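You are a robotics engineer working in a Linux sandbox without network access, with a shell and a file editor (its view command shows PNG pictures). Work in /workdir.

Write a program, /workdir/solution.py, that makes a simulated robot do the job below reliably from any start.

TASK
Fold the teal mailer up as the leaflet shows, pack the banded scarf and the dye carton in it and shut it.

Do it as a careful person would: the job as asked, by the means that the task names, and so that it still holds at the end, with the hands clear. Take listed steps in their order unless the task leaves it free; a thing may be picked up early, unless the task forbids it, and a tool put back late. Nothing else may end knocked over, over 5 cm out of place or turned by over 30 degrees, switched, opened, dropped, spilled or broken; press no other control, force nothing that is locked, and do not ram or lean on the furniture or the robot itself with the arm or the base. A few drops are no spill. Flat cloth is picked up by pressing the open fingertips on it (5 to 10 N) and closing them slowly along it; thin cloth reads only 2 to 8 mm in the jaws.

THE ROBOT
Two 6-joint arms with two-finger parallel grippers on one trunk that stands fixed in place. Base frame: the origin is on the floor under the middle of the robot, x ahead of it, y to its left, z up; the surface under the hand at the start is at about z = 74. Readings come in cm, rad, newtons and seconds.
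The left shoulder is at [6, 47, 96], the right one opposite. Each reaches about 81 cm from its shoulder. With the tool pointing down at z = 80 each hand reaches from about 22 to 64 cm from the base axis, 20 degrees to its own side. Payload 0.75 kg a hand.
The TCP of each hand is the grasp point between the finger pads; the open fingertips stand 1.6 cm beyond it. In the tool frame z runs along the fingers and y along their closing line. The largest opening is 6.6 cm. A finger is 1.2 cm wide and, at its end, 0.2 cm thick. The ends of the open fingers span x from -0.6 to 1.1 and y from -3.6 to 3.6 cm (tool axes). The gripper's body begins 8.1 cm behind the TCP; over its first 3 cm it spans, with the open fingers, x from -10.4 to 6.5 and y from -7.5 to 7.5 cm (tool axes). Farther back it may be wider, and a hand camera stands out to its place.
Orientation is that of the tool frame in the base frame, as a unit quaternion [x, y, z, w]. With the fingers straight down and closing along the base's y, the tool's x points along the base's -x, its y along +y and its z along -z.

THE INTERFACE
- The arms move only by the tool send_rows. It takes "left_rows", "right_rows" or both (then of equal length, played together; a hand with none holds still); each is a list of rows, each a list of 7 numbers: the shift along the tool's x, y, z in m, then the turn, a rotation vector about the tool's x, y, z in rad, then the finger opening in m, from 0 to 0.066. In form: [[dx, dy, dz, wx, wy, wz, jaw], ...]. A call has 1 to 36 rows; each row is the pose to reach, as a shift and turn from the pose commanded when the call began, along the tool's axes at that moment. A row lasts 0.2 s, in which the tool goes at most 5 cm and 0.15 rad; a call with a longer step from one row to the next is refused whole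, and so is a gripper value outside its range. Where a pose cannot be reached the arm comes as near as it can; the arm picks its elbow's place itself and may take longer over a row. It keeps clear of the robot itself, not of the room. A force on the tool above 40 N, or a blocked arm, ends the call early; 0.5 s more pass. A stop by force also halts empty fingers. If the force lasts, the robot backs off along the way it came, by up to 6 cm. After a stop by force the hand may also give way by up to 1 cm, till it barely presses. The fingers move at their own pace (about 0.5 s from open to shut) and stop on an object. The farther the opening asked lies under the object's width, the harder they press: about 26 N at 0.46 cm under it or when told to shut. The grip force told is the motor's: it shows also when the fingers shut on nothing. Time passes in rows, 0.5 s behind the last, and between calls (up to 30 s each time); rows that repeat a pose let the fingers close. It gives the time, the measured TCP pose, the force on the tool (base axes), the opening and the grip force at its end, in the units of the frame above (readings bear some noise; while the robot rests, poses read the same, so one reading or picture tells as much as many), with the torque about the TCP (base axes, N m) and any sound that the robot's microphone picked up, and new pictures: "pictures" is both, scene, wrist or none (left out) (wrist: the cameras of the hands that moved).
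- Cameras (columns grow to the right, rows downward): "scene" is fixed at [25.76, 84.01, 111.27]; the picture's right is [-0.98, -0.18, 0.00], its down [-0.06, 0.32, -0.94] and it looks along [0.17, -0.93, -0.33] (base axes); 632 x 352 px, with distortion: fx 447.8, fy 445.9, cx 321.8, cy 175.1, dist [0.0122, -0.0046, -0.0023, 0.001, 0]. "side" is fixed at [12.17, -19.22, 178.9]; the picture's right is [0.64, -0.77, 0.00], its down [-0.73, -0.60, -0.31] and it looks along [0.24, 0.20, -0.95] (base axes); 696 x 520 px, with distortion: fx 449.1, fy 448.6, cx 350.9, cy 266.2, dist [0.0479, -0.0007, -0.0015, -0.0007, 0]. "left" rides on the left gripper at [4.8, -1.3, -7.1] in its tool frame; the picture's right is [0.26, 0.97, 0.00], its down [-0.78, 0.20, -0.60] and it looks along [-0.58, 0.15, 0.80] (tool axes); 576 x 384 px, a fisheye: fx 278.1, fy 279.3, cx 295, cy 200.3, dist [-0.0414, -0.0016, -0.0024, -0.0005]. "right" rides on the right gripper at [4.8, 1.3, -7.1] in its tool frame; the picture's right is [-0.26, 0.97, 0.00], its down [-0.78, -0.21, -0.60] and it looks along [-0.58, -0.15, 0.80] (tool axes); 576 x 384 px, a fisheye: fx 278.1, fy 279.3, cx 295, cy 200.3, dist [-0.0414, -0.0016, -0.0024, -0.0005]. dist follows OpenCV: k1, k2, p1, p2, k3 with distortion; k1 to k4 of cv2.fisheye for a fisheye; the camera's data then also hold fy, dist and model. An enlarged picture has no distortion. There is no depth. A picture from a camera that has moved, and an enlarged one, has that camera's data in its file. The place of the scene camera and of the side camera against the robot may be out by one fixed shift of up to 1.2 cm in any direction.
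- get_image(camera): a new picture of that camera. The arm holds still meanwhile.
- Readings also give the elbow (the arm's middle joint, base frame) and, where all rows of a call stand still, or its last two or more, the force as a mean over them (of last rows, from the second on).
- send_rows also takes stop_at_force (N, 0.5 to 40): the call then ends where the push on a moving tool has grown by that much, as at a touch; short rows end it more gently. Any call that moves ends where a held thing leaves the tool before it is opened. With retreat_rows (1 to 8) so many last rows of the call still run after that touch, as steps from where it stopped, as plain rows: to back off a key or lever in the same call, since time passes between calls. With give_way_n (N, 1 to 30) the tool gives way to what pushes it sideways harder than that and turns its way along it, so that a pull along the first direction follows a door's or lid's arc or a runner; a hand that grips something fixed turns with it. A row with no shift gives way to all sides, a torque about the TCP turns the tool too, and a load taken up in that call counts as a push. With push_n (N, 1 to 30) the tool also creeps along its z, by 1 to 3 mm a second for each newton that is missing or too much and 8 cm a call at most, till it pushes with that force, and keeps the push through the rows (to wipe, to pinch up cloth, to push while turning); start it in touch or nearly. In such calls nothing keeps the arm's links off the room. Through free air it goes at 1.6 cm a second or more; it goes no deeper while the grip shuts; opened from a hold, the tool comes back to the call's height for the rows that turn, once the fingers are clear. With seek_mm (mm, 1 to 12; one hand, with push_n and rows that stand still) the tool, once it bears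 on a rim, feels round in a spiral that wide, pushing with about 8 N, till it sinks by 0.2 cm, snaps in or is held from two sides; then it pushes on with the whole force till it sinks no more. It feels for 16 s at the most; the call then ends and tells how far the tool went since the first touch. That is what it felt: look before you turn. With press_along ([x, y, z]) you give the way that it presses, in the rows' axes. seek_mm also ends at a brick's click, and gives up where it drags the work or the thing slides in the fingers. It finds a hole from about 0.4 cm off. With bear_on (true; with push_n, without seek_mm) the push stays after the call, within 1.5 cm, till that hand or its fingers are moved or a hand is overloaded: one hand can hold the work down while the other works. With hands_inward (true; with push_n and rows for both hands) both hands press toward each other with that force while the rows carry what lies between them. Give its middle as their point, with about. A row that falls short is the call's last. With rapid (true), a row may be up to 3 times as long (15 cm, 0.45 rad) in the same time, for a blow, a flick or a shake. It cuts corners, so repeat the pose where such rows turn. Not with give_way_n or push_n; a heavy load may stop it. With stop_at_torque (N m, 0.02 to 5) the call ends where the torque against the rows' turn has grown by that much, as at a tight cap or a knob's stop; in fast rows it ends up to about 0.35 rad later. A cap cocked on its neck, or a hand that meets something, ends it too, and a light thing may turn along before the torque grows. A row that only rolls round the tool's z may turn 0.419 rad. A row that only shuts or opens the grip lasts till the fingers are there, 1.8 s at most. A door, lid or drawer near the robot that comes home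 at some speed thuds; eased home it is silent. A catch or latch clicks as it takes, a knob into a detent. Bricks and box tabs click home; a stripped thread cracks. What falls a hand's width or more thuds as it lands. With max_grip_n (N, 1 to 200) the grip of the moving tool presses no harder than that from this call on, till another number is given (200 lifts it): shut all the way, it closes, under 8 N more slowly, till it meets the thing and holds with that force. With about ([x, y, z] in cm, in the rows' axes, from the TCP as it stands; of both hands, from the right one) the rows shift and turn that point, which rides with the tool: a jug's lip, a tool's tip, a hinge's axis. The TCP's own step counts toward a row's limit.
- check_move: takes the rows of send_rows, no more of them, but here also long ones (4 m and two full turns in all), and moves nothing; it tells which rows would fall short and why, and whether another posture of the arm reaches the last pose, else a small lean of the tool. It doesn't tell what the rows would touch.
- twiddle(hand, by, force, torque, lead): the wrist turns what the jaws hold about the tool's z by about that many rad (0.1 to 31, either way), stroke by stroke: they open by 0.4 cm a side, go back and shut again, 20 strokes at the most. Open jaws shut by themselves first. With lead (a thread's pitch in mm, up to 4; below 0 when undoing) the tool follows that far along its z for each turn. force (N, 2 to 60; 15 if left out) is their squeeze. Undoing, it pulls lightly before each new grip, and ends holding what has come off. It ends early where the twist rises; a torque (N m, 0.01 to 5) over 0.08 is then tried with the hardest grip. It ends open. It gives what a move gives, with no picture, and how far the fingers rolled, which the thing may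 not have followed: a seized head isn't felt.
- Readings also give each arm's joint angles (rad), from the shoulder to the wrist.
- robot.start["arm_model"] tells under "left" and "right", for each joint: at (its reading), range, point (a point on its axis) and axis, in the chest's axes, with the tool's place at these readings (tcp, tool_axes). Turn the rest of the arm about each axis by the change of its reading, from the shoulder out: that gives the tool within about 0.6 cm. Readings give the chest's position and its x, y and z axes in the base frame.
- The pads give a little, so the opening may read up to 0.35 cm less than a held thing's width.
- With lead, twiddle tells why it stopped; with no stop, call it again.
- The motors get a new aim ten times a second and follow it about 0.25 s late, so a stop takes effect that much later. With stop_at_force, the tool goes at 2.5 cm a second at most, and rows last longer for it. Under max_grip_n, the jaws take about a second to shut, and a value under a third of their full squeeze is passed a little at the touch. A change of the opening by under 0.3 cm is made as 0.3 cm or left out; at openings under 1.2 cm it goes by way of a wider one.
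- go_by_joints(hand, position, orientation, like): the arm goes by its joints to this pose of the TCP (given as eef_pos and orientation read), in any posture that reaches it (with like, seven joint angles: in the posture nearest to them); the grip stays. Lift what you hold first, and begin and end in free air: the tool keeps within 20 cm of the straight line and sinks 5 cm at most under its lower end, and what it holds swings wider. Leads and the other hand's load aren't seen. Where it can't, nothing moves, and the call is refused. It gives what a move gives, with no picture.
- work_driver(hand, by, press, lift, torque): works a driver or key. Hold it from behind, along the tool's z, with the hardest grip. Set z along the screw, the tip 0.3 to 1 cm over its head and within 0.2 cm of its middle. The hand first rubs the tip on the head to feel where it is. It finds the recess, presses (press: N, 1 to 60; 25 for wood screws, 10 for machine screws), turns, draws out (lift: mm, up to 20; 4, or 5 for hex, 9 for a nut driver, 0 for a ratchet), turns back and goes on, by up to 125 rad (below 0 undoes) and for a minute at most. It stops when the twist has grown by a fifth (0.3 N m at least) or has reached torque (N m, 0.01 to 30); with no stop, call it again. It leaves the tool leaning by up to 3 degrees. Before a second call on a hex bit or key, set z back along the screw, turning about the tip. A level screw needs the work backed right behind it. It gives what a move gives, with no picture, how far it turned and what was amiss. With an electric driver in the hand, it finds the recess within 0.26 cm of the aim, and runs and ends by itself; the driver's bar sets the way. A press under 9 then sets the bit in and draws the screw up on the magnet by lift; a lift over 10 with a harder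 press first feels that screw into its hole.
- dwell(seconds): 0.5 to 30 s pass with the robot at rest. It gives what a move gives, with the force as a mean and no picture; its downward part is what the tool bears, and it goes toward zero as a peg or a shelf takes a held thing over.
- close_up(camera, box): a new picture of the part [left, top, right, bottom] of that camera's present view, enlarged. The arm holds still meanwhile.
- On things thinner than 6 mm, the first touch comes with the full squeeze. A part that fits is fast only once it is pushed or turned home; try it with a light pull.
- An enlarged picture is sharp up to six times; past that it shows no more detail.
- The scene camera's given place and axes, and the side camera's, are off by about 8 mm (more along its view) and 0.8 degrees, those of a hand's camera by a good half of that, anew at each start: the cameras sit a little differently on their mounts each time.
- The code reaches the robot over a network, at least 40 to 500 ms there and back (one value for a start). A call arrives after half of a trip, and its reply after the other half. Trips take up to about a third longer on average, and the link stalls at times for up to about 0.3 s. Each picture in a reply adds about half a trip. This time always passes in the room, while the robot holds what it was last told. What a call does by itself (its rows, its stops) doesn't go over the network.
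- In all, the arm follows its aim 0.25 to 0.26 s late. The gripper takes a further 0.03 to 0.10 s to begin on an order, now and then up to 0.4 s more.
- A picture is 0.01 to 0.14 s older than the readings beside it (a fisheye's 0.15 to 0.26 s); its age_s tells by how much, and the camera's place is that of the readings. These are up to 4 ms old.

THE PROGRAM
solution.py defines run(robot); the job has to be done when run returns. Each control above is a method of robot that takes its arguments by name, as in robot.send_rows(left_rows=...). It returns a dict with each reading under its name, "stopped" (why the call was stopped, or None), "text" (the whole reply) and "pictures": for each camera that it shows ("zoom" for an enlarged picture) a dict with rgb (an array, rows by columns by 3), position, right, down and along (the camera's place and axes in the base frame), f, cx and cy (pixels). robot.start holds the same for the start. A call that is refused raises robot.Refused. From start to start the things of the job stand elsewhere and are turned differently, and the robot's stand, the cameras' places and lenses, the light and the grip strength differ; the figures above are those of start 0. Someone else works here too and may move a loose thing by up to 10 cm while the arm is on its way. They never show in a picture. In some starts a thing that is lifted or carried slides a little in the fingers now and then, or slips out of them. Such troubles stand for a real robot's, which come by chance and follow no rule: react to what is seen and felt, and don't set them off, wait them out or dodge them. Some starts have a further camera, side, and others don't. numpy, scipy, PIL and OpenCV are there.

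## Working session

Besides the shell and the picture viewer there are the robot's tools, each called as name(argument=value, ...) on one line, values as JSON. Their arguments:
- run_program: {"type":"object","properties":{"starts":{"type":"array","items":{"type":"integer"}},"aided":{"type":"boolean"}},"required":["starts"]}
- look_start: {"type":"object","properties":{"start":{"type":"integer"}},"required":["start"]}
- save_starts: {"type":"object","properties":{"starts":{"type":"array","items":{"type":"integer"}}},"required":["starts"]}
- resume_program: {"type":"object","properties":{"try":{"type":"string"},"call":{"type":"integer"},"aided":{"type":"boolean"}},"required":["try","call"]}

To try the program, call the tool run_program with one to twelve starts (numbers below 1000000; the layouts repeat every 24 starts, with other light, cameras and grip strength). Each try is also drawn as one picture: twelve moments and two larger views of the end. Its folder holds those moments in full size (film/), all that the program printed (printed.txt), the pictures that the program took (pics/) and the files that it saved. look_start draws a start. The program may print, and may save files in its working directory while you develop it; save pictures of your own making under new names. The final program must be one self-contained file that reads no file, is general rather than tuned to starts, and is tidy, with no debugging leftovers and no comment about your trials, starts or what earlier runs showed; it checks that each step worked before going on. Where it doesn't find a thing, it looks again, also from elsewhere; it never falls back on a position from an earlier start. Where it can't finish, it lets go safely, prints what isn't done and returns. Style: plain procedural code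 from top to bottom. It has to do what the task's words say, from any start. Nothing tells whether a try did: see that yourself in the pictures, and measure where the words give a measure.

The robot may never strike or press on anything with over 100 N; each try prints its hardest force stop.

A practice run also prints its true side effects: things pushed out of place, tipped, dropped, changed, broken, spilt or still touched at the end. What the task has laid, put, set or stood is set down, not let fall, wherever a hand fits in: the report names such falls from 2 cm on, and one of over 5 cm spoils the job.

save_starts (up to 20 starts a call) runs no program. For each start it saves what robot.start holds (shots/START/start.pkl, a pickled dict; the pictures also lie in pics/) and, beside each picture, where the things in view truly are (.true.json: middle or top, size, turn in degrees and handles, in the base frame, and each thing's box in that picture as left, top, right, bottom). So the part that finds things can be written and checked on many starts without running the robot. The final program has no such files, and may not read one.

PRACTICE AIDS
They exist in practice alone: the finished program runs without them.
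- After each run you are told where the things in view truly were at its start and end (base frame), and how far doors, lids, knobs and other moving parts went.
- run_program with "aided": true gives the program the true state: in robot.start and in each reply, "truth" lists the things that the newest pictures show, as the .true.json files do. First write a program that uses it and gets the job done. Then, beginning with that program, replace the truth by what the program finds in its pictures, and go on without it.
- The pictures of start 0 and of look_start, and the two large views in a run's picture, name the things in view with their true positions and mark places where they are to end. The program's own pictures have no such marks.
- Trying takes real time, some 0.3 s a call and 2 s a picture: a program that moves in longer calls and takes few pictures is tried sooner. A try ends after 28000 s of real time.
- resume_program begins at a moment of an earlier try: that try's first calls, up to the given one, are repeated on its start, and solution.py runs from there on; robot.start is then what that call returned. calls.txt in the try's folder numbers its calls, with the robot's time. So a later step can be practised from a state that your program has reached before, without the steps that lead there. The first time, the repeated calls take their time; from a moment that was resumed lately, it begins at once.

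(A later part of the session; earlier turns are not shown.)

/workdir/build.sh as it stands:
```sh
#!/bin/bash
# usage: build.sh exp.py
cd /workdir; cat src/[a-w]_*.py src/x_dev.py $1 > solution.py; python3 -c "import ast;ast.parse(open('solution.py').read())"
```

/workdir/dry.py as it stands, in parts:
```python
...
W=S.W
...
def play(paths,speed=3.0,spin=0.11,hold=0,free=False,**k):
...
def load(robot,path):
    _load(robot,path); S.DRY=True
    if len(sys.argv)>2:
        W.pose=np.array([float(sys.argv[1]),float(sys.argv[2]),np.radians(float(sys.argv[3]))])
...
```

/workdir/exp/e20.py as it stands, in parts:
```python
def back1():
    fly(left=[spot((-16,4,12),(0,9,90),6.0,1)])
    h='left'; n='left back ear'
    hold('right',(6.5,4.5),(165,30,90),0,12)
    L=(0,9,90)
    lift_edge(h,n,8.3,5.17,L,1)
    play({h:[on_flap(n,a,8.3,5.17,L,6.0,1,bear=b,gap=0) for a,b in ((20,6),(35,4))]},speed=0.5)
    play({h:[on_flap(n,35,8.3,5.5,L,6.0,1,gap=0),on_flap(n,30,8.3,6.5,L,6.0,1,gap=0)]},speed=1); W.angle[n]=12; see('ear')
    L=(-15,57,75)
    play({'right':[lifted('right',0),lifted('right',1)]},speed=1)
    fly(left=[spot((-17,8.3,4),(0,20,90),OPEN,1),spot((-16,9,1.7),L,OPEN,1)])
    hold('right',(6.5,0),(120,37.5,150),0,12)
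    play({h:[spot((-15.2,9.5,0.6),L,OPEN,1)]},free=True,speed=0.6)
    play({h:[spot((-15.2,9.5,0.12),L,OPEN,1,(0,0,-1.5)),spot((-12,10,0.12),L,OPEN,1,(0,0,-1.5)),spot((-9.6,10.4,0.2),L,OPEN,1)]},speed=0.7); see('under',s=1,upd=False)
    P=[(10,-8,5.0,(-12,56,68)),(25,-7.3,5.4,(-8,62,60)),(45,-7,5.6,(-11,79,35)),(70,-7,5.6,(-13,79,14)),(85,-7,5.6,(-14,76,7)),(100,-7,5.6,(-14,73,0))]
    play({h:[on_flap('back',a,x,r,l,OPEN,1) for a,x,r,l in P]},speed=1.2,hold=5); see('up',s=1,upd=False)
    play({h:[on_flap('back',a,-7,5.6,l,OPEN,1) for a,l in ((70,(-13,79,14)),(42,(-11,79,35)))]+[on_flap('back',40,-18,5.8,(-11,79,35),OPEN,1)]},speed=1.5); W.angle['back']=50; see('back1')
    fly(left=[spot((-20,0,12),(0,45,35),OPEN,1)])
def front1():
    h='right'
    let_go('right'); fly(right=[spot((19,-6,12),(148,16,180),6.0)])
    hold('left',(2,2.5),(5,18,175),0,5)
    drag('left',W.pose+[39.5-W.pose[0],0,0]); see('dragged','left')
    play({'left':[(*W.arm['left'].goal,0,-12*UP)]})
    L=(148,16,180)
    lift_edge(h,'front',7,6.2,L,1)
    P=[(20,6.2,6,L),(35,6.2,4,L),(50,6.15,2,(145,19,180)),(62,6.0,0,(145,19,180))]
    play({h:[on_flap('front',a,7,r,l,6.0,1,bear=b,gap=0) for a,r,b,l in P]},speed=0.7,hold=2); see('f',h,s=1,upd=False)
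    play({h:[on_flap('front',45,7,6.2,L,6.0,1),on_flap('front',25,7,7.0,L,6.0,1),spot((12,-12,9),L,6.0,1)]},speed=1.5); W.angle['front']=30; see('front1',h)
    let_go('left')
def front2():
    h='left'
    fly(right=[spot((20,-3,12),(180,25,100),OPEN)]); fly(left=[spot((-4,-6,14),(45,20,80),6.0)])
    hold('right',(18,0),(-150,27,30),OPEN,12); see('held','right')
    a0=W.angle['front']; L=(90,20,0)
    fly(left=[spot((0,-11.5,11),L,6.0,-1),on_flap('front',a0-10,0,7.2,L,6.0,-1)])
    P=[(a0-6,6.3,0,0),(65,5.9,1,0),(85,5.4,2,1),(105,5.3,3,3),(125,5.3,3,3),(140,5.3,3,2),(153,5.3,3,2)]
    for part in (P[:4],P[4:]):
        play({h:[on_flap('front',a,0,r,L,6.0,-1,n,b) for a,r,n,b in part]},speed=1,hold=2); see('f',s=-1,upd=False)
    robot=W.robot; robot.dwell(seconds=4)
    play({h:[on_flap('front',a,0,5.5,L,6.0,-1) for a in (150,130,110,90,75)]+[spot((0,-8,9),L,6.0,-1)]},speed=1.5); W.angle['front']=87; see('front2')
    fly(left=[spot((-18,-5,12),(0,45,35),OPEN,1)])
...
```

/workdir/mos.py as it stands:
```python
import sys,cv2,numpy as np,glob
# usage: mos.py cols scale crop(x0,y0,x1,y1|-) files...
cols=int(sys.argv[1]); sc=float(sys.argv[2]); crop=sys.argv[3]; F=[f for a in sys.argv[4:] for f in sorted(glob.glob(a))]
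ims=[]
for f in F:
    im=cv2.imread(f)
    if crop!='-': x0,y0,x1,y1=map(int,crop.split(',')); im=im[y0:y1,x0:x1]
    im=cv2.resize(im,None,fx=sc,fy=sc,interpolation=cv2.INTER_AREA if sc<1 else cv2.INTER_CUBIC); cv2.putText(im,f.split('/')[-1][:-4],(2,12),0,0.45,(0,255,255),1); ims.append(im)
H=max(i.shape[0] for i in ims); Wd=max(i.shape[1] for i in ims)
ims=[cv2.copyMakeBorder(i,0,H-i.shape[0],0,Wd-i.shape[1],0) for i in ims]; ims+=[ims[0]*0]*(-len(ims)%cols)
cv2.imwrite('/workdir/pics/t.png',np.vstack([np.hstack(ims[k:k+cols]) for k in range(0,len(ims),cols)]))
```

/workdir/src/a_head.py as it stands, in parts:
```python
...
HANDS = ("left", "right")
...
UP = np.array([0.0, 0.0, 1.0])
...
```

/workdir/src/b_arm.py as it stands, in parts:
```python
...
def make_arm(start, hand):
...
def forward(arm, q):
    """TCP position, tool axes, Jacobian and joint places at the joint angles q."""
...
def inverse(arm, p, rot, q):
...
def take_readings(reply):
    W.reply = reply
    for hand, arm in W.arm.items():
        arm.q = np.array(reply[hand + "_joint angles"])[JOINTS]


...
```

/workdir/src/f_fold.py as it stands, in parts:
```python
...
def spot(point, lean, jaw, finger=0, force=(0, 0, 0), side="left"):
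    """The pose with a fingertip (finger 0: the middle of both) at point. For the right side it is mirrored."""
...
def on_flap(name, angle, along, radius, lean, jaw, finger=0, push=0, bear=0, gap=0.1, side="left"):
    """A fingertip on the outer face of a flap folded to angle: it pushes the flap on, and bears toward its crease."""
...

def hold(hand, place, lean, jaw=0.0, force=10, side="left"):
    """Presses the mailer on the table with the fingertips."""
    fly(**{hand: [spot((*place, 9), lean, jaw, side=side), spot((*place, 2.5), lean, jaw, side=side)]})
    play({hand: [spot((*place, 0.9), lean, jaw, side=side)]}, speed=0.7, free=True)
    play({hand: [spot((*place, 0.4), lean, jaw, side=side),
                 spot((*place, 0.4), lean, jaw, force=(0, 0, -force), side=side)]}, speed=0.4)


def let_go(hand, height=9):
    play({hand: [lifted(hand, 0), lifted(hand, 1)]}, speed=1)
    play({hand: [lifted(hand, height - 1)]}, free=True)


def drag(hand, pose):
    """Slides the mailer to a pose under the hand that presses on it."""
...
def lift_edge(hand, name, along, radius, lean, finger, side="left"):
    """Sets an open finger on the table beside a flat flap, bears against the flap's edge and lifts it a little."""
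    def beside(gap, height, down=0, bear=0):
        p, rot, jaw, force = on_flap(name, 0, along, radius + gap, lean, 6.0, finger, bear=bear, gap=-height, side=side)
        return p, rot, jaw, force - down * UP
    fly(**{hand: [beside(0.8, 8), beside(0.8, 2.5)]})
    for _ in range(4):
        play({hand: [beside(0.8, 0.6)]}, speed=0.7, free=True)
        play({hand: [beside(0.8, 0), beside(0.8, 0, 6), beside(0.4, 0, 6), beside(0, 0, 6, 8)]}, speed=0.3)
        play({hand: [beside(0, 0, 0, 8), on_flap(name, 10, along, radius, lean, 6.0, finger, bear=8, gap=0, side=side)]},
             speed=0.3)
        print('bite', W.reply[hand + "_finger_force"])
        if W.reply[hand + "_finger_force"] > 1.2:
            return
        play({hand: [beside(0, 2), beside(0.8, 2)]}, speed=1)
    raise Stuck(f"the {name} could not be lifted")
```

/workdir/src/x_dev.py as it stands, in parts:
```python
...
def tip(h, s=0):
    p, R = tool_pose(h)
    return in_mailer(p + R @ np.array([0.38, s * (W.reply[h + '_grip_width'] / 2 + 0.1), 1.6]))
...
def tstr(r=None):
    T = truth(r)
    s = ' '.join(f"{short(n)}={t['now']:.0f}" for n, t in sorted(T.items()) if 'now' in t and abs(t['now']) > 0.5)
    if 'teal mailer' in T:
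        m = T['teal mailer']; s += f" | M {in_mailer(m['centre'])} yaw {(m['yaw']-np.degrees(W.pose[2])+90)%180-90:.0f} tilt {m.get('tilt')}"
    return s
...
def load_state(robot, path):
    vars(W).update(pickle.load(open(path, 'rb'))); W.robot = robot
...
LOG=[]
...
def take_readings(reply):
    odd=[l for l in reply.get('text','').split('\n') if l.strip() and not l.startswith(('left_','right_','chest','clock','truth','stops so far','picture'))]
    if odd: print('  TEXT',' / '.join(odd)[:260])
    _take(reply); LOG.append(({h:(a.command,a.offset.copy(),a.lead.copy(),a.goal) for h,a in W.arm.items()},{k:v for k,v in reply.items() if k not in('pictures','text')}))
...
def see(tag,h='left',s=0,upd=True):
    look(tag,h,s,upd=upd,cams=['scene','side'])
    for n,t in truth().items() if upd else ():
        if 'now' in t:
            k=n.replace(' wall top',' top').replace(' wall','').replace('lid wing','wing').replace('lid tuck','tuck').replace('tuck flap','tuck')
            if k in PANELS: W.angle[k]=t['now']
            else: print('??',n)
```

```bash
cd /workdir && sed -i "s/'stops so far','picture'))\]/'stops so far','picture')) and 'joints allow' not in l]/" src/x_dev.py && cat > an11.py <<'E'
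import pickle,sys,numpy as np,chk
S=chk.load(); np.set_printoptions(precision=2,suppress=True,linewidth=200)
st0=pickle.load(open('shots/7/start.pkl','rb'))
for run,h,t0,t1 in (('029_start7','left',84,89),('030_start7','left',84,97),('029_start7','right',117,125),('029_start7','right',28,45)):
  st,L=pickle.load(open(f'runs/{run}/log.pkl','rb')); arm=S.make_arm(st0,h); print(run,h)
  for a,r in L:
    if t0<=r['clock']<=t1:
        q=np.array(r[h+'_joint angles'])[S.JOINTS]; qc=S.inverse(arm,*a[h][0],q)[0]; J=S.forward(arm,q)[2]
        tau=J[:3].T@r[h+'_force']/100+J[3:].T@r[h+'_wrist_torque']
        print(f"{r['clock']:.0f}",'dq',(qc-q)*1000,'tau',tau,'K',-tau/(qc-q),'F',r[h+'_force'],'T',r[h+'_wrist_torque'])
E
python3 an11.py | cut -c1-230
```

```text
029_start7 left
85 dq [ 1.42 -2.7   2.53  3.52 -5.   -3.36] tau [ 0.08 -2.43 -2.25  0.11 -0.58 -0.06] K [ -59.75 -900.15  892.28  -31.9  -115.49  -16.78] F [2.3, -2.7, 4.1] T [0.19, 0.18, -0.1]
86 dq [ 1.5   0.4  -1.31  5.76 -2.56 -3.82] tau [-0.2  -2.37 -2.41  0.07 -0.7  -0.05] K [  130.43  5996.61 -1835.88   -12.38  -275.21   -13.31] F [3.2, -2.9, 3.6] T [0.19, 0.2, -0.1]
88 dq [  3.5   57.96  16.12 -15.6   10.82   4.76] tau [ -0.28 -15.55  -9.26   0.71  -1.82   0.  ] K [ 80.06 268.22 574.33  45.47 168.08  -0.56] F [2.9, -2.4, 30.1] T [0.08, 0.22, -0.06]
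030_start7 left
85 dq [ -0.58  -0.7    2.52   7.47  -5.02 -10.3 ] tau [-0.1  -1.69 -1.82  0.02 -0.54 -0.08] K [ -177.05 -2417.74   722.09    -2.08  -107.03    -8.01] F [2.5, -2.3, 2.6] T [0.16, 0.15, -0.12]
86 dq [ -1.3   -0.82  -1.3    9.32  -1.6  -14.58] tau [-0.19 -2.27 -2.18  0.05 -0.56 -0.06] K [ -147.91 -2782.78 -1679.03    -5.73  -348.65    -3.96] F [2.9, -2.5, 3.7] T [0.22, 0.25, -0.12]
88 dq [-1.3  20.97  2.09 -3.51 -0.62 -3.21] tau [ 0.17 -7.11 -2.8   0.45  0.08  0.13] K [ 134.32  338.85 1342.98  128.12  131.39   40.22] F [-2.3, 2.0, 15.9] T [0.04, 0.22, 0.07]
90 dq [-16.07  22.56  -9.69 -14.87   0.62   4.1 ] tau [ 2.79 -6.81  1.01  0.76  2.51  0.1 ] K [  173.66   301.9    103.84    51.09 -4055.48   -24.29] F [-15.0, 8.4, 19.5] T [-0.11, 0.02, 0.09]
91 dq [-16.07  52.34   6.71 -16.72   2.01  -2.92] tau [  2.92 -12.12  -3.18   1.29   1.33   0.15] K [ 181.73  231.53  474.03   77.07 -660.96   51.8 ] F [-11.8, 4.5, 27.8] T [-0.22, 0.21, 0.08]
93 dq [-16.07  50.34   6.71 -15.72   2.01  -4.92] tau [  2.85 -12.89  -3.91   1.31   0.97   0.15] K [ 177.37  256.13  582.89   83.57 -483.84   31.5 ] F [-11.1, 3.8, 28.7] T [-0.27, 0.08, 0.12]
94 dq [-16.07  50.34   6.71 -13.72   0.01  -4.92] tau [  2.54 -13.3   -4.05   1.26   0.96   0.17] K [   158.05    264.18    602.77     92.01 -87112.74     34.05] F [-10.9, 4.4, 29.6] T [-0.26, 0.06, 0.14]
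97 dq [-16.07  50.34   8.71 -11.72   0.01  -6.92] tau [  2.83 -12.27  -4.03   1.21   0.86   0.1 ] K [   176.15    243.7     462.27    103.   -82309.81     14.74] F [-9.7, 2.5, 27.1] T [-0.08, 0.17, 0.05]
029_start7 right
118 dq [-4.45 -7.12 -0.76 -1.67 -1.1   3.48] tau [ 0.1  -2.02 -1.64  0.43 -0.14 -0.04] K [   23.5   -283.98 -2161.79   256.24  -131.51    11.14] F [1.8, 2.0, 3.5] T [-0.08, 0.15, 0.14]
119 dq [ -4.44  -8.98 -10.43  -4.66  -4.22   2.03] tau [ 0.86 -0.62  2.19 -0.32  2.03 -0.07] K [194.25 -68.87 210.12 -68.01 479.92  32.38] F [-6.6, -5.7, 5.2] T [-0.11, 0.19, 0.2]
121 dq [ -4.43  42.88  12.18 -32.53 -16.09   0.33] tau [  1.95 -11.42  -0.94   1.4    4.11   0.03] K [438.95 266.25  77.19  42.92 255.29 -85.04] F [-13.7, -9.9, 29.9] T [0.12, 0.02, -0.06]
029_start7 right
29 dq [  1.27  -4.6  -14.92  -2.47   5.03   0.7 ] tau [-1.36  0.87  3.75  0.15  2.31  0.01] K [1070.95  188.21  251.26   61.92 -458.37  -14.39] F [-5.3, -12.0, 1.5] T [0.28, -0.02, 0.08]
32 dq [ -2.24  -3.43   4.17   7.79 -13.49  -7.54] tau [ 0.47 -2.62 -2.19  0.28 -0.51 -0.06] K [ 210.66 -764.22  525.71  -36.31  -37.62   -7.36] F [1.7, 3.3, 3.7] T [-0.2, 0.16, 0.14]
33 dq [ -2.24  -5.64 -11.81   8.71 -11.68  -9.04] tau [ 1.48  0.59  4.09 -0.26  2.83 -0.05] K [660.17 103.88 346.26  29.32 242.46  -5.25] F [-10.9, -11.4, 4.6] T [-0.2, 0.21, 0.16]
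35 dq [ -0.24  53.53  15.5  -13.91   7.8   -4.23] tau [ -0.04 -17.22 -10.34   1.52  -1.97   0.05] K [-180.86  321.72  667.14  108.9   252.07   12.57] F [2.7, 3.1, 27.4] T [0.01, 0.41, 0.18]
36 dq [ -0.24  53.53  13.49 -13.91   8.8   -4.23] tau [ -0.45 -18.02 -10.39   1.31  -1.86  -0.07] K [-1826.24   336.71   769.75    94.29   211.86   -16.09] F [2.3, 1.2, 29.3] T [-0.07, 0.32, 0.26]
37 dq [ -0.24  53.53  13.49 -13.91  10.8   -4.23] tau [ -1.06 -17.76 -10.39   1.21  -2.04  -0.08] K [-4342.61   331.74   770.02    86.83   188.89   -17.84] F [3.4, 1.0, 28.6] T [-0.04, 0.3, 0.26]
40 dq [ -0.24  53.53  12.49 -13.91  12.8   -4.23] tau [ -0.66 -18.28 -10.61   1.4   -2.02   0.  ] K [-2717.24   341.46   849.54   100.3    158.16     0.36] F [2.6, 1.2, 29.5] T [0.04, 0.32, 0.19]
42 dq [ -0.24  53.53  10.49 -14.91  14.8   -6.23] tau [ -1.1  -18.09  -9.85   1.24  -1.72   0.02] K [-4481.15   337.99   938.92    83.09   115.99     3.4 ] F [1.3, -1.6, 30.1] T [0.04, 0.24, 0.12]
44 dq [ -0.24  55.53  10.5  -14.91  14.8   -6.23] tau [ -0.37 -17.74 -10.21   1.32  -1.86  -0.04] K [-1528.75   319.5    972.94    88.64   125.98    -6.92] F [2.0, 1.1, 28.8] T [-0.01, 0.29, 0.22]
45 dq [ -0.24  55.53  10.5  -14.91  14.8   -6.23] tau [ -0.69 -16.55  -9.17   1.19  -1.55   0.01] K [-2827.45   297.94   873.72    79.94   104.42     0.92] F [1.4, -0.5, 27.4] T [-0.02, 0.32, 0.18]
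```

```bash
cd /workdir && python3 - <<'E'
s=open('exp/e20.py').read()
s=s.replace("""    hold('left',(2,2.5),(5,18,175),0,5)
    drag('left',W.pose+[39.5-W.pose[0],0,0]); see('dragged','left')
    play({'left':[(*W.arm['left'].goal,0,-12*UP)]})
""","""    hold('left',(0,3.5),(15,15,165),0,5)
    drag('left',W.pose+[40-W.pose[0],0,0]); let_go('left',3); see('dragged','left')
    hold('left',(2,2.5),(5,18,175),0,9,above=3)
""").replace("OPEN,12)","OPEN,10)")
open('exp/e20.py','w').write(s)
s=open('src/f_fold.py').read()
s=s.replace('force=10, side="left"):','force=10, side="left", above=9):').replace("spot((*place, 9), lean","spot((*place, above), lean")
open('src/f_fold.py','w').write(s)
E
./build.sh exp/e20.py; python3 dry.py
```

```text
front1:645 lift_edge:496 :: r HAND 3.9
front1:645 lift_edge:497 :: r HAND 2.9
front1:645 lift_edge:498 :: r HAND 2.9
bite 3
front1:647 :: r HAND 1.9
front1:648 :: r HAND 2.1
front2:655 :: l rail/bench 2.3
back2:664 :: l rail/table 0.6
back2:665 :: l rail/table 0.5
time 95
```

resume_program(try="029_start7", call=37, aided=true)

```text
start 7: the program crashed; ended at 127 s after 31 calls; force stops 3, the hardest at 40 N; side effects: none; picture: runs/031_start7/film.png
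truly, at the start (base frame, cm): teal mailer middle [35.8, 9.8, 74.1], turned -86.0 degrees; banded scarf middle [40.0, -25.9, 75.8], turned 88.0 degrees; teal mailer inside top [36.2, 9.9, 74.3], turned -86.0 degrees; dye carton middle [49.9, -26.9, 75.8], turned 79.0 degrees; teal mailer left outer wall middle [34.9, 22.3, 74.1], turned to -0.0 degrees (shut 90.0, open 0.0); teal mailer left back ear middle [43.6, 21.9, 74.1], turned to 0.0 degrees (shut 90.0, open 0.0); teal mailer back wall middle [44.6, 10.5, 74.1], turned to -0.0 degrees (shut 90.0, open 0.0); teal mailer left wall top middle [34.6, 25.8, 74.1], turned to 0.0 degrees (shut 90.0, open 0.0); teal mailer left front ear middle [26.3, 20.6, 74.1], turned to -0.0 degrees (shut 90.0, open 0.0); teal mailer front wall middle [27.1, 9.2, 74.1], turned to 0.0 degrees (shut 90.0, open 0.0); teal mailer left inner wall middle [34.4, 29.2, 74.1], turned to 0.0 degrees (shut 90.0, open 0.0); teal mailer left lid wing middle [52.5, 21.6, 74.1], turned to 0.0 degrees (shut 90.0, open 0.0); teal mailer lid middle [53.2, 11.1, 74.1], turned to -0.0 degrees (shut 90.0, open 0.0); goods board middle [45.0, -26.4, 74.4], turned 84.0 degrees; teal mailer right back ear middle [45.3, -1.0, 74.1], turned to 0.0 degrees (shut 90.0, open 0.0); teal mailer right outer wall middle [36.7, -2.6, 74.1], turned to -0.0 degrees (shut 90.0, open 0.0)
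truly, at the end (base frame, cm): teal mailer middle [40.8, 9.4, 74.2], turned -79.0 degrees; banded scarf middle [40.0, -25.9, 75.8], turned 88.0 degrees; teal mailer inside top [41.2, 9.5, 74.3], turned -79.0 degrees; dye carton middle [49.9, -26.9, 75.8], turned 79.0 degrees; teal mailer back wall middle [48.7, 10.9, 76.2], turned to 40.7 degrees (shut 90.0, open 0.0); teal mailer front wall middle [32.2, 7.8, 74.2], turned to -0.0 degrees (shut 90.0, open 0.0); teal mailer right front ear middle [34.4, -3.5, 74.2], turned to 1.1 degrees (shut 90.0, open 0.0); teal mailer right outer wall middle [43.1, -2.9, 74.2], turned to 0.0 degrees (shut 90.0, open 0.0); teal mailer right back ear middle [50.7, -0.5, 76.1], turned to 0.1 degrees (shut 90.0, open 0.0); teal mailer left outer wall middle [38.5, 21.7, 74.2], turned to 0.1 degrees (shut 90.0, open 0.0); teal mailer left back ear middle [46.2, 22.0, 76.5], turned to 12.0 degrees (shut 90.0, open 0.0); teal mailer lid middle [55.1, 12.1, 81.8], turned to -0.1 degrees (shut 90.0, open 0.0); teal mailer right wall top middle [43.7, -6.3, 74.2], turned to -0.0 degrees (shut 90.0, open 0.0); teal mailer left front ear middle [30.2, 19.1, 74.2], turned to 0.0 degrees (shut 90.0, open 0.0); teal mailer left wall top middle [37.8, 25.1, 74.2], turned to -0.1 degrees (shut 90.0, open 0.0); teal mailer right lid wing middle [57.1, 1.7, 81.9], turned to 0.0 degrees (shut 90.0, open 0.0)
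truly, parts that move: teal mailer left outer wall turns from 90 (shut) to 0 (open) degrees: -0 at the start, -0 to 0.3 on the way, 0.1 at the end; teal mailer left back ear turns from 90 (shut) to 0 (open) degrees: 0 at the start, 0 to 12.3 on the way, 12 at the end; teal mailer back wall turns from 90 (shut) to 0 (open) degrees: -0 at the start, -0 to 44.7 on the way, 40.7 at the end; teal mailer left wall top turns from 90 (shut) to 0 (open) degrees: 0 at the start, -0.1 to 0 on the way, -0.1 at the end; teal mailer left front ear turns from 90 (shut) to 0 (open) degrees: -0 at the start, -0 to -0 on the way, 0 at the end; teal mailer front wall turns from 90 (shut) to 0 (open) degrees: 0 at the start, 0 to 0.1 on the way, -0 at the end; teal mailer left inner wall turns from 90 (shut) to 0 (open) degrees: 0 at the start, 0 to 0 on the way, 0 at the end; teal mailer left lid wing turns from 90 (shut) to 0 (open) degrees: 0 at the start, -0.8 to 0 on the way, -0.8 at the end
[92] dragged gf 25.9 l:tip [-0.03  3.68  3.53] F [-1.03 -1.63 -6.4 ] g 0.0 bw=42 lbe=12 llw=-1 rfe=1 | M [ 0.35 -0.73  0.1 ] yaw -0 tilt 0  
  TEXT stopped in row 5 (left hand): the force on the tool passed its limit at 40 N (the readings are from after the stop); the commanded pose is now the measured one
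bite 0.0
resync right [-0.38 -0.28 -0.47]
  TEXT stopped in row 8 (right hand): the force on the tool passed its limit at 40 N (the readings are from after the stop); the commanded pose is now the measured one
bite 0.1
resync right [-0.15 -0.14 -0.36]
  TEXT stopped in row 9 (right hand): the force on the tool passed its limit at 40 N (the readings are from after the stop); the commanded pose is now the measured one
bite 0.1
resync right [-0.3  -0.13 -0.42]
bite 0.1
Traceback (most recent call last):
  File "solution.py", line 674, in run
    front1(); save_state('front1'); front2(); save_state('front2'); back2(); save_state('back2')
    ~~~~~~^^
  File "solution.py", line 645, in front1
    lift_edge(h,'front',7,6.2,L,1)
    ~~~~~~~~~^^^^^^^^^^^^^^^^^^^^^
  File "solution.py", line 504, in lift_edge
    raise Stuck(f"the {name} could not be lifted")
<run_path>.Stuck: the front could not be lifted
```

```bash
cd /workdir && cat > an11.py <<'E'
import pickle,sys,numpy as np,chk
S=chk.load(); np.set_printoptions(precision=1,suppress=True,linewidth=200)
st0=pickle.load(open('shots/7/start.pkl','rb'))
run,h,t0,t1=sys.argv[1],sys.argv[2],float(sys.argv[3]),float(sys.argv[4])
st,L=pickle.load(open(f'runs/{run}/log.pkl','rb')); arm=S.make_arm(st0,h)
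for a,r in L:
    if t0<=r['clock']<=t1:
        q=np.array(r[h+'_joint angles'])[S.JOINTS]; qc=S.inverse(arm,*a[h][0],q)[0]; J=S.forward(arm,q)[2]
        tau=J[:3].T@r[h+'_force']/100+J[3:].T@r[h+'_wrist_torque']; p=S.forward(arm,q+a[h][1])[0]
        print(f"{r['clock']:.0f}",'q',np.degrees(q).round().astype(int),'dq',((qc-q)*1000).round().astype(int),'tau',tau,'F',r[h+'_force'],'err',p-a[h][3][0],'gf',r[h+'_finger_force'],'STOP' if r['stopped'] else '')
E
python3 an11.py 031_start7 left 92 104;echo; python3 an11.py 031_start7 right 96 118; echo; python3 an11.py 029_start7 right 92 100;
```

```text
94 q [ 44  40  88  14  37 126] dq [ -1  -3  -9   9   1 -10] tau [ 0.1 -1.7 -0.6  0.   0.2 -0. ] F [-0.6, 0.4, 3.9] err [ 0.2 -0.1  0.1] gf 25.6 
95 q [ 44  42  88  16  36 125] dq [-1 -7 -7  3 -9 -9] tau [ 0.4 -0.6  2.2 -0.1  1.7 -0.1] F [-6.1, 6.0, 4.9] err [-0.1 -0.  -0.1] gf 25.6 
96 q [ 44  43  88  16  35 124] dq [-1 33  5 -4  2 -1] tau [ 0.4 -9.1 -2.4  0.5  0.6  0.1] F [-6.7, 6.0, 20.5] err [ 0.  -0.1 -0.1] gf 25.9 
98 q [ 44  43  88  16  35 124] dq [-1 33  7 -2  2 -2] tau [-0.2 -9.2 -2.7  0.4  0.4  0.1] F [-5.6, 6.4, 20.4] err [ 0.1 -0.1 -0. ] gf 25.2 
100 q [ 44  43  88  16  35 124] dq [-1 33  7 -2  0 -2] tau [-0.4 -9.5 -3.   0.3  0.3  0.1] F [-4.9, 6.2, 20.7] err [ 0.1 -0.1 -0.1] gf 25.4 
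102 q [ 44  43  88  16  35 124] dq [-1 31  9  0  0 -2] tau [ 0.1 -9.2 -3.1  0.4  0.3  0. ] F [-4.7, 4.9, 20.0] err [ 0.1 -0.1 -0.1] gf 25.7 
104 q [ 44  43  88  16  36 124] dq [ 4 31 11  0 -2 -4] tau [0.5 0.8 1.6 0.1 0.7 0.1] F [-4.1, 2.8, -0.1] err [ 0.3  0.1 -0.1] gf 0.0 STOP

96 q [ 54  16 106   6  43 -44] dq [  2 -38  -1  -2   4   6] tau [-0.1  0.8 -1.3 -0.  -1.1 -0. ] F [3.7, 4.9, -2.9] err [ 0.1 -0.1  0.2] gf 0.0 
98 q [ 63  41  84   1  41 -32] dq [  6  -5   1  -3 -10   4] tau [-0.6 -0.9  0.1 -0.1  0.5  0. ] F [0.1, -2.3, 2.9] err [ 0.1 -0.3 -0.2] gf 0.0 
100 q [ 63  43  84   1  39 -32] dq [  3  -4   1   0 -10   2] tau [-0.3 -2.2 -1.8  0.  -0.4  0. ] F [1.6, 2.2, 3.8] err [-0.  -0.1 -0. ] gf 0.0 
102 q [ 62  44  82   2  39 -33] dq [-36  20  -9 -20 -17  -7] tau [ 5.7 -6.4  1.5  1.6  3.2  0. ] F [-17.2, -10.6, 19.4] err [-0.1 -0.1  0.2] gf 4.9 
104 q [ 62  44  82   1  39 -33] dq [-28 -63 -16 -10  10  -2] tau [-0.5 -0.6 -0.6 -0.2 -0.4 -0.1] F [1.2, 0.0, 0.4] err [ 0.6 -0.  -0.4] gf 0.0 STOP
105 q [ 63  42  83   2  41 -33] dq [  5 -67  10 -20 -21  20] tau [-0.8  0.3 -4.2 -0.1 -2.7 -0. ] F [8.9, 14.3, -5.8] err [-0.3 -0.2 -0.7] gf 0.0 
106 q [ 63  43  84   2  39 -32] dq [  1 -10  -1 -10 -17  11] tau [-0.7 -5.6 -1.6 -0.   0.7 -0. ] F [-0.4, -4.3, 13.0] err [-0.4 -0.3 -0.5] gf 0.0 
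108 q [ 63  43  83   3  39 -33] dq [-48  32 -30 -33 -19   0] tau [-0.2 -0.9 -1.4  0.  -0.6  0. ] F [2.1, 3.3, 0.7] err [-1.1 -0.2  0.2] gf 0.3 STOP
111 q [ 60  43  82   0  39 -33] dq [ -4 -58 -16  -5   6  -2] tau [ 0.3  3.5  1.8  0.   0.1 -0. ] F [-0.6, 0.1, -6.9] err [ 1.9 -0.7 -0.2] gf 0.1 
112 q [ 63  41  84   1  40 -31] dq [  1 -53  -4   5   0  -1] tau [-0.5  0.3 -4.1 -0.2 -2.6 -0.1] F [8.4, 14.3, -5.6] err [-0.1 -0.1 -0.3] gf 0.1 
114 q [ 63  43  84   1  38 -31] dq [ 1 -6 -9  2  6  0] tau [-0.3 -5.3 -3.5  0.  -0.6 -0. ] F [2.1, 2.7, 9.5] err [-0.2 -0.1 -0.4] gf 0.1 
116 q [ 62  44  82   2  40 -33] dq [-36  21  -9 -31 -24   5] tau [-0.6 -0.7 -1.3 -0.2 -0.7 -0.1] F [2.6, 2.5, 0.1] err [-0.2 -0.1  0.2] gf 0.0 STOP

92 q [ 66  39  87   0  39 -28] dq [ 2 -9  3 -4 -9  4] tau [ 0.2 -2.8 -2.4  0.  -0.6 -0. ] F [1.2, 3.5, 4.6] err [-0.1 -0.2 -0.3] gf 0.1 
93 q [ 66  42  87   0  36 -28] dq [ 2 -7  0 -9 -1  6] tau [ 0.  -1.6 -0.6 -0.1  0.2 -0.1] F [-0.1, -0.3, 3.7] err [-0.1 -0.1 -0.3] gf 0.1 
96 q [ 66  43  86   1  37 -29] dq [-41  10  -9 -29 -11  -1] tau [ 6.5 -3.8  3.7  1.6  3.5  0. ] F [-19.7, -13.9, 15.3] err [-0.5 -0.1 -0.4] gf 3.9 
98 q [ 66  43  85   1  38 -29] dq [-42 -79 -17 -27   3 -11] tau [6.8 8.5 4.3 1.8 0.4 0.2] F [-12.1, 5.3, -16.8] err [-0.6 -0.1 -1.4] gf 6.4 
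```

```bash
cd /workdir && grep -n "" runs/031_start7/calls.txt | sed -n 44,56p | cut -c1-60; cat > exp/e21.py <<'E'
def run(robot):
  try:
    st,L=pickle.load(open('/workdir/runs/031_start7/log.pkl','rb'))
    load_state(robot,'/workdir/runs/029_start7/back1.state'); take_readings(robot.start)
    a,r=[x for x in L if abs(x[1]['clock']-robot.start['clock'])<0.05][-1]
    for h in HANDS: W.arm[h].command,_,W.arm[h].lead,W.arm[h].goal=a[h]
    W.arm['left'].jaw=0; W.arm['left'].force=-9*UP; W.arm['right'].jaw=6.0; W.arm['right'].way=np.array([1,1,.5,.5,0,.5])
    see('x','right',1); W.angle['front']=0
    h='right'; L=(148,16,180)
    def B(gap,height,d=0,b=0):
        p,rot,jaw,force=on_flap('front',0,7,6.2+gap,L,6.0,1,bear=b,gap=-height); return p,rot,jaw,force-d*UP
    def go(tag,pose,**k):
        r=play({h:[pose]},speed=0.3,**k); print(tag,'tip',tip(h,1),'Fr',r['right_force'],'gf',r['right_finger_force'],'Fl',r['left_force'],'ltip',tip('left'))
    go('a',B(0.8,0,3)); go('b',B(0.4,0,3)); go('c',B(0,0,3)); go('d',B(0,0,3,3)); go('e',B(0,0,3,5),pictures='both'); go('f',B(0,0,0,5))
    for a in (3,6,9,12,20):
        go(a,on_flap('front',a,7,6.2,L,6.0,1,bear=5,gap=0),pictures='scene'); print(tstr())
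  finally: pickle.dump((robot.start,LOG),open('log.pkl','wb'))
E
./build.sh exp/e21.py
```

```text
44:44 89.5 s send_rows
45:45 90.8 s send_rows
46:46 91.7 s send_rows
47:47 91.9 s get_image
48:48 92.1 s get_image
49:49 93.5 s send_rows
50:50 94.8 s send_rows
51:51 96.5 s send_rows
52:52 98.2 s send_rows
53:53 99.5 s send_rows
54:54 102.2 s send_rows
55:55 103.7 s send_rows
56:56 105.0 s send_rows
```

resume_program(try="031_start7", call=53, aided=true)

```text
start 7: the program ran to its end; ended at 113 s after 13 calls; force stops 0; side effects: order box is still touched; picture: runs/032_start7/film.png
truly, at the start (base frame, cm): teal mailer middle [35.8, 9.8, 74.1], turned -86.0 degrees; banded scarf middle [40.0, -25.9, 75.8], turned 88.0 degrees; teal mailer inside top [36.2, 9.9, 74.3], turned -86.0 degrees; dye carton middle [49.9, -26.9, 75.8], turned 79.0 degrees; teal mailer left outer wall middle [34.9, 22.3, 74.1], turned to -0.0 degrees (shut 90.0, open 0.0); teal mailer left back ear middle [43.6, 21.9, 74.1], turned to 0.0 degrees (shut 90.0, open 0.0); teal mailer back wall middle [44.6, 10.5, 74.1], turned to -0.0 degrees (shut 90.0, open 0.0); teal mailer left wall top middle [34.6, 25.8, 74.1], turned to 0.0 degrees (shut 90.0, open 0.0); teal mailer left front ear middle [26.3, 20.6, 74.1], turned to -0.0 degrees (shut 90.0, open 0.0); teal mailer front wall middle [27.1, 9.2, 74.1], turned to 0.0 degrees (shut 90.0, open 0.0); teal mailer left inner wall middle [34.4, 29.2, 74.1], turned to 0.0 degrees (shut 90.0, open 0.0); teal mailer left lid wing middle [52.5, 21.6, 74.1], turned to 0.0 degrees (shut 90.0, open 0.0); teal mailer lid middle [53.2, 11.1, 74.1], turned to -0.0 degrees (shut 90.0, open 0.0); goods board middle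 [45.0, -26.4, 74.4], turned 84.0 degrees; teal mailer right back ear middle [45.3, -1.0, 74.1], turned to 0.0 degrees (shut 90.0, open 0.0); teal mailer right outer wall middle [36.7, -2.6, 74.1], turned to -0.0 degrees (shut 90.0, open 0.0)
truly, at the end (base frame, cm): teal mailer middle [39.4, 9.6, 74.1], turned -86.0 degrees; banded scarf middle [40.0, -25.9, 75.8], turned 88.0 degrees; teal mailer inside top [39.8, 9.6, 74.3], turned -86.0 degrees; dye carton middle [49.9, -26.9, 75.8], turned 79.0 degrees; teal mailer right front ear middle [31.7, -2.5, 74.2], turned to 1.2 degrees (shut 90.0, open 0.0); teal mailer back wall middle [47.4, 10.2, 76.3], turned to 41.7 degrees (shut 90.0, open 0.0); teal mailer front wall middle [30.7, 8.9, 74.1], turned to -0.0 degrees (shut 90.0, open 0.0); teal mailer right outer wall middle [40.4, -2.9, 74.1], turned to 0.0 degrees (shut 90.0, open 0.0); teal mailer right back ear middle [48.2, -1.3, 76.2], turned to 0.1 degrees (shut 90.0, open 0.0); teal mailer right wall top middle [40.6, -6.3, 74.2], turned to -0.0 degrees (shut 90.0, open 0.0); teal mailer lid middle [53.8, 10.7, 82.0], turned to 0.0 degrees (shut 90.0, open 0.0); teal mailer left back ear middle [46.1, 21.6, 76.5], turned to 12.1 degrees (shut 90.0, open 0.0); teal mailer left outer wall middle [38.5, 22.1, 74.2], turned to 0.1 degrees (shut 90.0, open 0.0); teal mailer right inner wall middle [40.9, -9.8, 74.2], turned to -0.0 degrees (shut 90.0, open 0.0); teal mailer right lid wing middle [54.7, 0.2, 82.0], turned to 0.0 degrees (shut 90.0, open 0.0); teal mailer left front ear middle [29.9, 20.4, 74.1], turned to -0.0 degrees (shut 90.0, open 0.0)
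truly, parts that move: teal mailer left outer wall turns from 90 (shut) to 0 (open) degrees: -0 at the start, -0 to 0.2 on the way, 0.1 at the end; teal mailer left back ear turns from 90 (shut) to 0 (open) degrees: 0 at the start, 0 to 12.3 on the way, 12.1 at the end; teal mailer back wall turns from 90 (shut) to 0 (open) degrees: -0 at the start, -0 to 44.7 on the way, 41.7 at the end; teal mailer left wall top turns from 90 (shut) to 0 (open) degrees: 0 at the start, 0 to 0 on the way, 0 at the end; teal mailer left front ear turns from 90 (shut) to 0 (open) degrees: -0 at the start, -0 to -0 on the way, -0 at the end; teal mailer front wall turns from 90 (shut) to 0 (open) degrees: 0 at the start, 0 to 6.3 on the way, -0 at the end; teal mailer left inner wall turns from 90 (shut) to 0 (open) degrees: 0 at the start, 0 to 0 on the way, 0 at the end; teal mailer left lid wing turns from 90 (shut) to 0 (open) degrees: 0 at the start, -0.8 to 0 on the way, -0.8 at the end
[100] x gf 0.1 r:tip [ 7.68 -9.35  0.55] F [-1.8   1.44  3.1 ] g 5.98 bw=42 lbe=12 rfe=1 | M [0.65 3.36 0.1 ] yaw -0 tilt 0  
a tip [  7.24 -12.72   0.14] Fr [-4.6, -13.7, 20.3] gf 0.5 Fl [-4.7, 5.3, 20.4] ltip [2.04 2.54 0.23]
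b tip [  7.17 -12.69   0.2 ] Fr [-11.5, -21.1, 18.6] gf 1.9 Fl [-4.6, 5.3, 21.3] ltip [2.04 2.54 0.23]
c tip [  7.15 -12.7    0.16] Fr [-15.8, -22.4, 20.6] gf 2.9 Fl [-5.3, 6.1, 20.9] ltip [2.1  2.59 0.29]
d tip [  7.02 -12.28   0.21] Fr [-15.4, -17.6, 17.5] gf 3.3 Fl [-5.5, 5.5, 21.3] ltip [2.1  2.59 0.29]
e tip [  6.96 -12.2    0.17] Fr [-13.4, -10.4, 19.0] gf 4.0 Fl [-5.5, 4.0, 21.1] ltip [2.1  2.59 0.29]
f tip [  6.94 -11.93   0.2 ] Fr [-9.4, -5.6, 9.0] gf 4.3 Fl [-4.9, 4.9, 23.3] ltip [2.08 2.56 0.28]
3 tip [  6.95 -11.87   0.22] Fr [-8.0, -0.8, -7.6] gf 3.9 Fl [-3.6, 3.8, 21.4] ltip [2.04 2.6  0.28]
bw=42 lbe=12 rfe=1 | M [0.01 0.1  0.1 ] yaw 0 tilt 0
6 tip [  6.97 -11.88   0.36] Fr [-4.7, 4.9, -8.6] gf 3.4 Fl [-1.5, 3.4, 20.4] ltip [2.04 2.6  0.28]
bw=42 fw=2 lbe=12 rfe=1 | M [0.01 0.1  0.1 ] yaw 0 tilt 0
9 tip [  6.95 -11.87   0.66] Fr [-4.8, 5.1, -9.3] gf 3.2 Fl [-2.6, 3.6, 21.0] ltip [2.1  2.65 0.34]
bw=42 fw=4 lbe=12 rfe=1 | M [0.01 0.1  0.1 ] yaw 0 tilt 0
12 tip [  7.   -11.78   0.91] Fr [-1.6, 10.1, -9.6] gf 3.5 Fl [-2.6, 3.6, 21.0] ltip [2.1  2.65 0.34]
bw=42 fw=6 lbe=12 rfe=1 | M [0.01 0.1  0.1 ] yaw 0 tilt 0
20 tip [  7.53 -10.46   1.92] Fr [-0.6, -1.6, -6.9] gf 0.0 Fl [-2.1, 3.4, 21.6] ltip [2.12 2.69 0.35]
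bw=42 lbe=12 rfe=1 | M [0.01 0.1  0.1 ] yaw 0 tilt 0
```

```bash
cd /workdir && cat > an12.py <<'E'
import pickle,sys,numpy as np,chk,glob
S=chk.load(); np.set_printoptions(precision=2,suppress=True,linewidth=200)
st0=pickle.load(open('shots/7/start.pkl','rb'))
D=[]
for run in ('023','024','026','027','028','029','030','031','032'):
  st,L=pickle.load(open(f'runs/{run}_start7/log.pkl','rb'))
  for h in S.HANDS:
    arm=S.make_arm(st0,h); last=None
    for a,r in L[1:]:
        if r['stopped']: break
        q=np.array(r[h+'_joint angles'])[S.JOINTS]
        if last is not None and np.allclose(a[h][0][0],last): continue
        last=a[h][0][0]
        qc=S.inverse(arm,*a[h][0],q)[0]; p,R,J,pts=S.forward(arm,q)
        if abs(qc-q).max()>0.1 or np.linalg.norm(p-a[h][3][0])>2.5: continue
        ax=J[3:].T
        # gravity basis: unit weights at elbow, wrist, tcp, housing
        G=[]
        for pt,n in ((pts[2],2),(pts[4],4),(p,6),(p+10*R[:,0],6)):
            G.append([ (i<n)*np.cross(ax[i],pt-pts[i])[2]/100 for i in range(6)])
        Jm=J.copy(); Jm[:3]/=100
        D.append((qc-q,Jm,np.array(G).T,np.array(r[h+'_force']),np.array(r[h+'_wrist_torque']),run,h,r['clock']))
print(len(D))
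for name,fn in (('6D',lambda J:np.linalg.inv(J.T)[:3]),('pinv',lambda J:np.linalg.pinv(J[:3].T)),('3j',lambda J:np.c_[np.linalg.inv(J[:3,:3].T),np.zeros((3,3))])):
    A=np.vstack([-fn(J)@np.c_[np.diag(dq),G] for dq,J,G,*_ in D]); b=np.concatenate([d[3] for d in D]); w=np.ones(len(b))
    for _ in range(10):
        x=np.linalg.lstsq(A*w[:,None],b*w,rcond=None)[0]; e=A@x-b; w=1/np.sqrt(1+(e/2)**2)
    print(name,x,'rms',e.std(),'med',np.median(abs(e)))
    A=np.vstack([-np.linalg.inv(J.T)[3:]@np.c_[np.diag(dq),G] for dq,J,G,*_ in D]); T=np.concatenate([d[4] for d in D]); print(' T corr',np.corrcoef(A@x,T)[0,1],(A@x).std(),T.std())
pickle.dump(D,open('/tmp/D.pkl','wb'))
E
python3 an12.py
```

```text
273
6D [ 102.31  106.64  162.94  -30.4   -18.1    -5.54   -2.16 1466.54 -735.03 -735.03] rms 3.9049818340084195 med 1.5761098608656345
 T corr -0.04608894718287279 77.06825725265686 0.20963808072719525
pinv [   145.94    115.56    280.09     92.3      79.41 -39607.06      0.43     -9.16      0.92      3.71] rms 3.807692547088026 med 2.086086274113848
 T corr -0.07550175870552635 1222.4289731254585 0.20963808072719525
3j [147.88 106.28 192.59   0.     0.     0.    -6.47   4.21 -11.92   8.41] rms 3.9766754158970596 med 2.175567587492023
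 T corr -0.20341641484273876 1.500799321219876 0.20963808072719525
```

```bash
cd /workdir && python3 an11.py 032_start7 right 96 118 | cut -c1-190; python3 mos.py 2 1 - runs/032_start7/pics/*right.png >/dev/null; ls runs/032_start7/pics
```

```text
100 q [ 63  43  84   1  39 -32] dq [  32  114   67 -935 -253 1383] tau [-0.2 -1.8 -1.5  0.  -0.3  0. ] F [1.3, 1.9, 3.1] err [-5.7 -1.4  0.8] gf 0.1 
101 q [ 63  43  84   1  38 -32] dq [  3  16  -5   7 -14   5] tau [-0.8 -7.6  0.  -0.1  2.3 -0.2] F [-4.6, -13.7, 20.3] err [-0.1 -0.2  0.1] gf 0.5 
102 q [ 63  44  83   2  39 -33] dq [ -7  17 -12   0  -8   3] tau [ 0.7 -5.   3.8  0.2  4.  -0.2] F [-11.5, -21.1, 18.6] err [-0.4 -0.1  0.2] gf 1.9 
104 q [ 63  44  83   2  39 -33] dq [-13  20 -19  -1  -7   3] tau [ 2.5 -5.5  4.5  0.6  4.6 -0.2] F [-15.8, -22.4, 20.6] err [-0.8 -0.1  0.1] gf 2.9 
104 q [ 62  44  82   2  40 -34] dq [-19  10  -6 -14 -19   8] tau [ 3.3 -4.8  3.6  0.9  3.8 -0.1] F [-15.4, -17.6, 17.5] err [-0.4  0.   0.2] gf 3.3 
105 q [ 62  44  82   2  39 -34] dq [-26   7  -6 -21 -19   8] tau [ 4.  -6.3  1.2  1.3  3.1  0. ] F [-13.4, -10.4, 19.0] err [-0.3  0.1  0.2] gf 4.0 
106 q [ 62  44  82   2  39 -34] dq [-22  -8 -12 -21 -15  12] tau [ 3.3 -2.4  1.5  0.9  2.1 -0. ] F [-9.4, -5.6, 9.0] err [-0.   0.1  0.2] gf 4.3 
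108 q [ 62  44  82   2  39 -34] dq [-22 -61  -9 -17  -9   7] tau [3.7 4.8 3.6 0.9 1.  0. ] F [-8.0, -0.8, -7.6] err [ 0.   0.1 -0.1] gf 3.9 
109 q [ 62  44  82   2  39 -34] dq [-22 -63 -10 -17  -6   6] tau [ 3.4  4.   1.5  0.9 -0.2  0.1] F [-4.7, 4.9, -8.6] err [ 0.   0.1 -0.3] gf 3.4 
110 q [ 62  44  82   2  40 -34] dq [-23 -61 -11 -16  -4   6] tau [ 3.6  4.3  1.6  0.9 -0.2  0. ] F [-4.8, 5.1, -9.3] err [-0.   0.1 -0.3] gf 3.2 
111 q [ 62  43  82   2  40 -34] dq [-21 -61 -12 -16  -1   4] tau [ 3.3  3.5 -0.4  0.9 -1.3  0.1] F [-1.6, 10.1, -9.6] err [ 0.   0.  -0.4] gf 3.5 
112 q [ 61  43  81   1  41 -34] dq [ -3 -54 -11   0  -1  -1] tau [-0.1  3.8  2.4 -0.   0.4  0. ] F [-0.6, -1.6, -6.9] err [ 1.1 -0.5 -0.2] gf 0.0 
073_scene.json
073_scene.png
074_side.json
074_side.png
079_right.json
079_right.png
079_scene.json
079_scene.png
081_scene.json
081_scene.png
082_scene.json
082_scene.png
083_scene.json
083_scene.png
084_scene.json
084_scene.png
085_scene.json
085_scene.png
```

```bash
cd /workdir && python3 - <<'E'
s=open('src/f_fold.py').read()
s=s.replace("[beside(0.8, 0), beside(0.8, 0, 6), beside(0.4, 0, 6), beside(0, 0, 6, 8)]","[beside(0.8, 0), beside(0.8, 0, 2), beside(0, 0, 2), beside(0, 0, 2, 6)]")
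s=s.replace("[beside(0, 0, 0, 8), on_flap(name, 10, along, radius, lean, 6.0, finger, bear=8, gap=0, side=side)]","[beside(0, 0, 0, 6), on_flap(name, 13, along, radius, lean, 6.0, finger, bear=6, gap=0, side=side)]")
open('src/f_fold.py','w').write(s)
s=open('exp/e20.py').read()
s=s.replace("L=(148,16,180)","L=(155,15,192)").replace("(145,19,180)","(145,19,190)").replace("(20,6.2,6,L)","(20,6.2,5,L)").replace("L=(0,9,90)","L=(0,5,90)")
s=s.replace("hold('left',(2,2.5),(5,18,175),0,9,above=3)","hold('left',(1.5,2.5),(5,18,175),0,9,above=3)")
open('exp/e20.py','w').write(s)
E
./build.sh exp/e20.py; python3 dry.py
```

```text
front1:645 lift_edge:494 :: r HAND 3.6
front1:645 lift_edge:496 :: r HAND 3.6
front1:645 lift_edge:497 :: r HAND 2.9
front1:645 lift_edge:498 :: r HAND 2.9
bite 3
front1:647 :: r HAND 1.7
front1:648 :: r HAND 2.0
front2:655 :: l rail/bench 2.3
back2:664 :: l rail/table 0.6
back2:665 :: l rail/table 0.5
time 96
```

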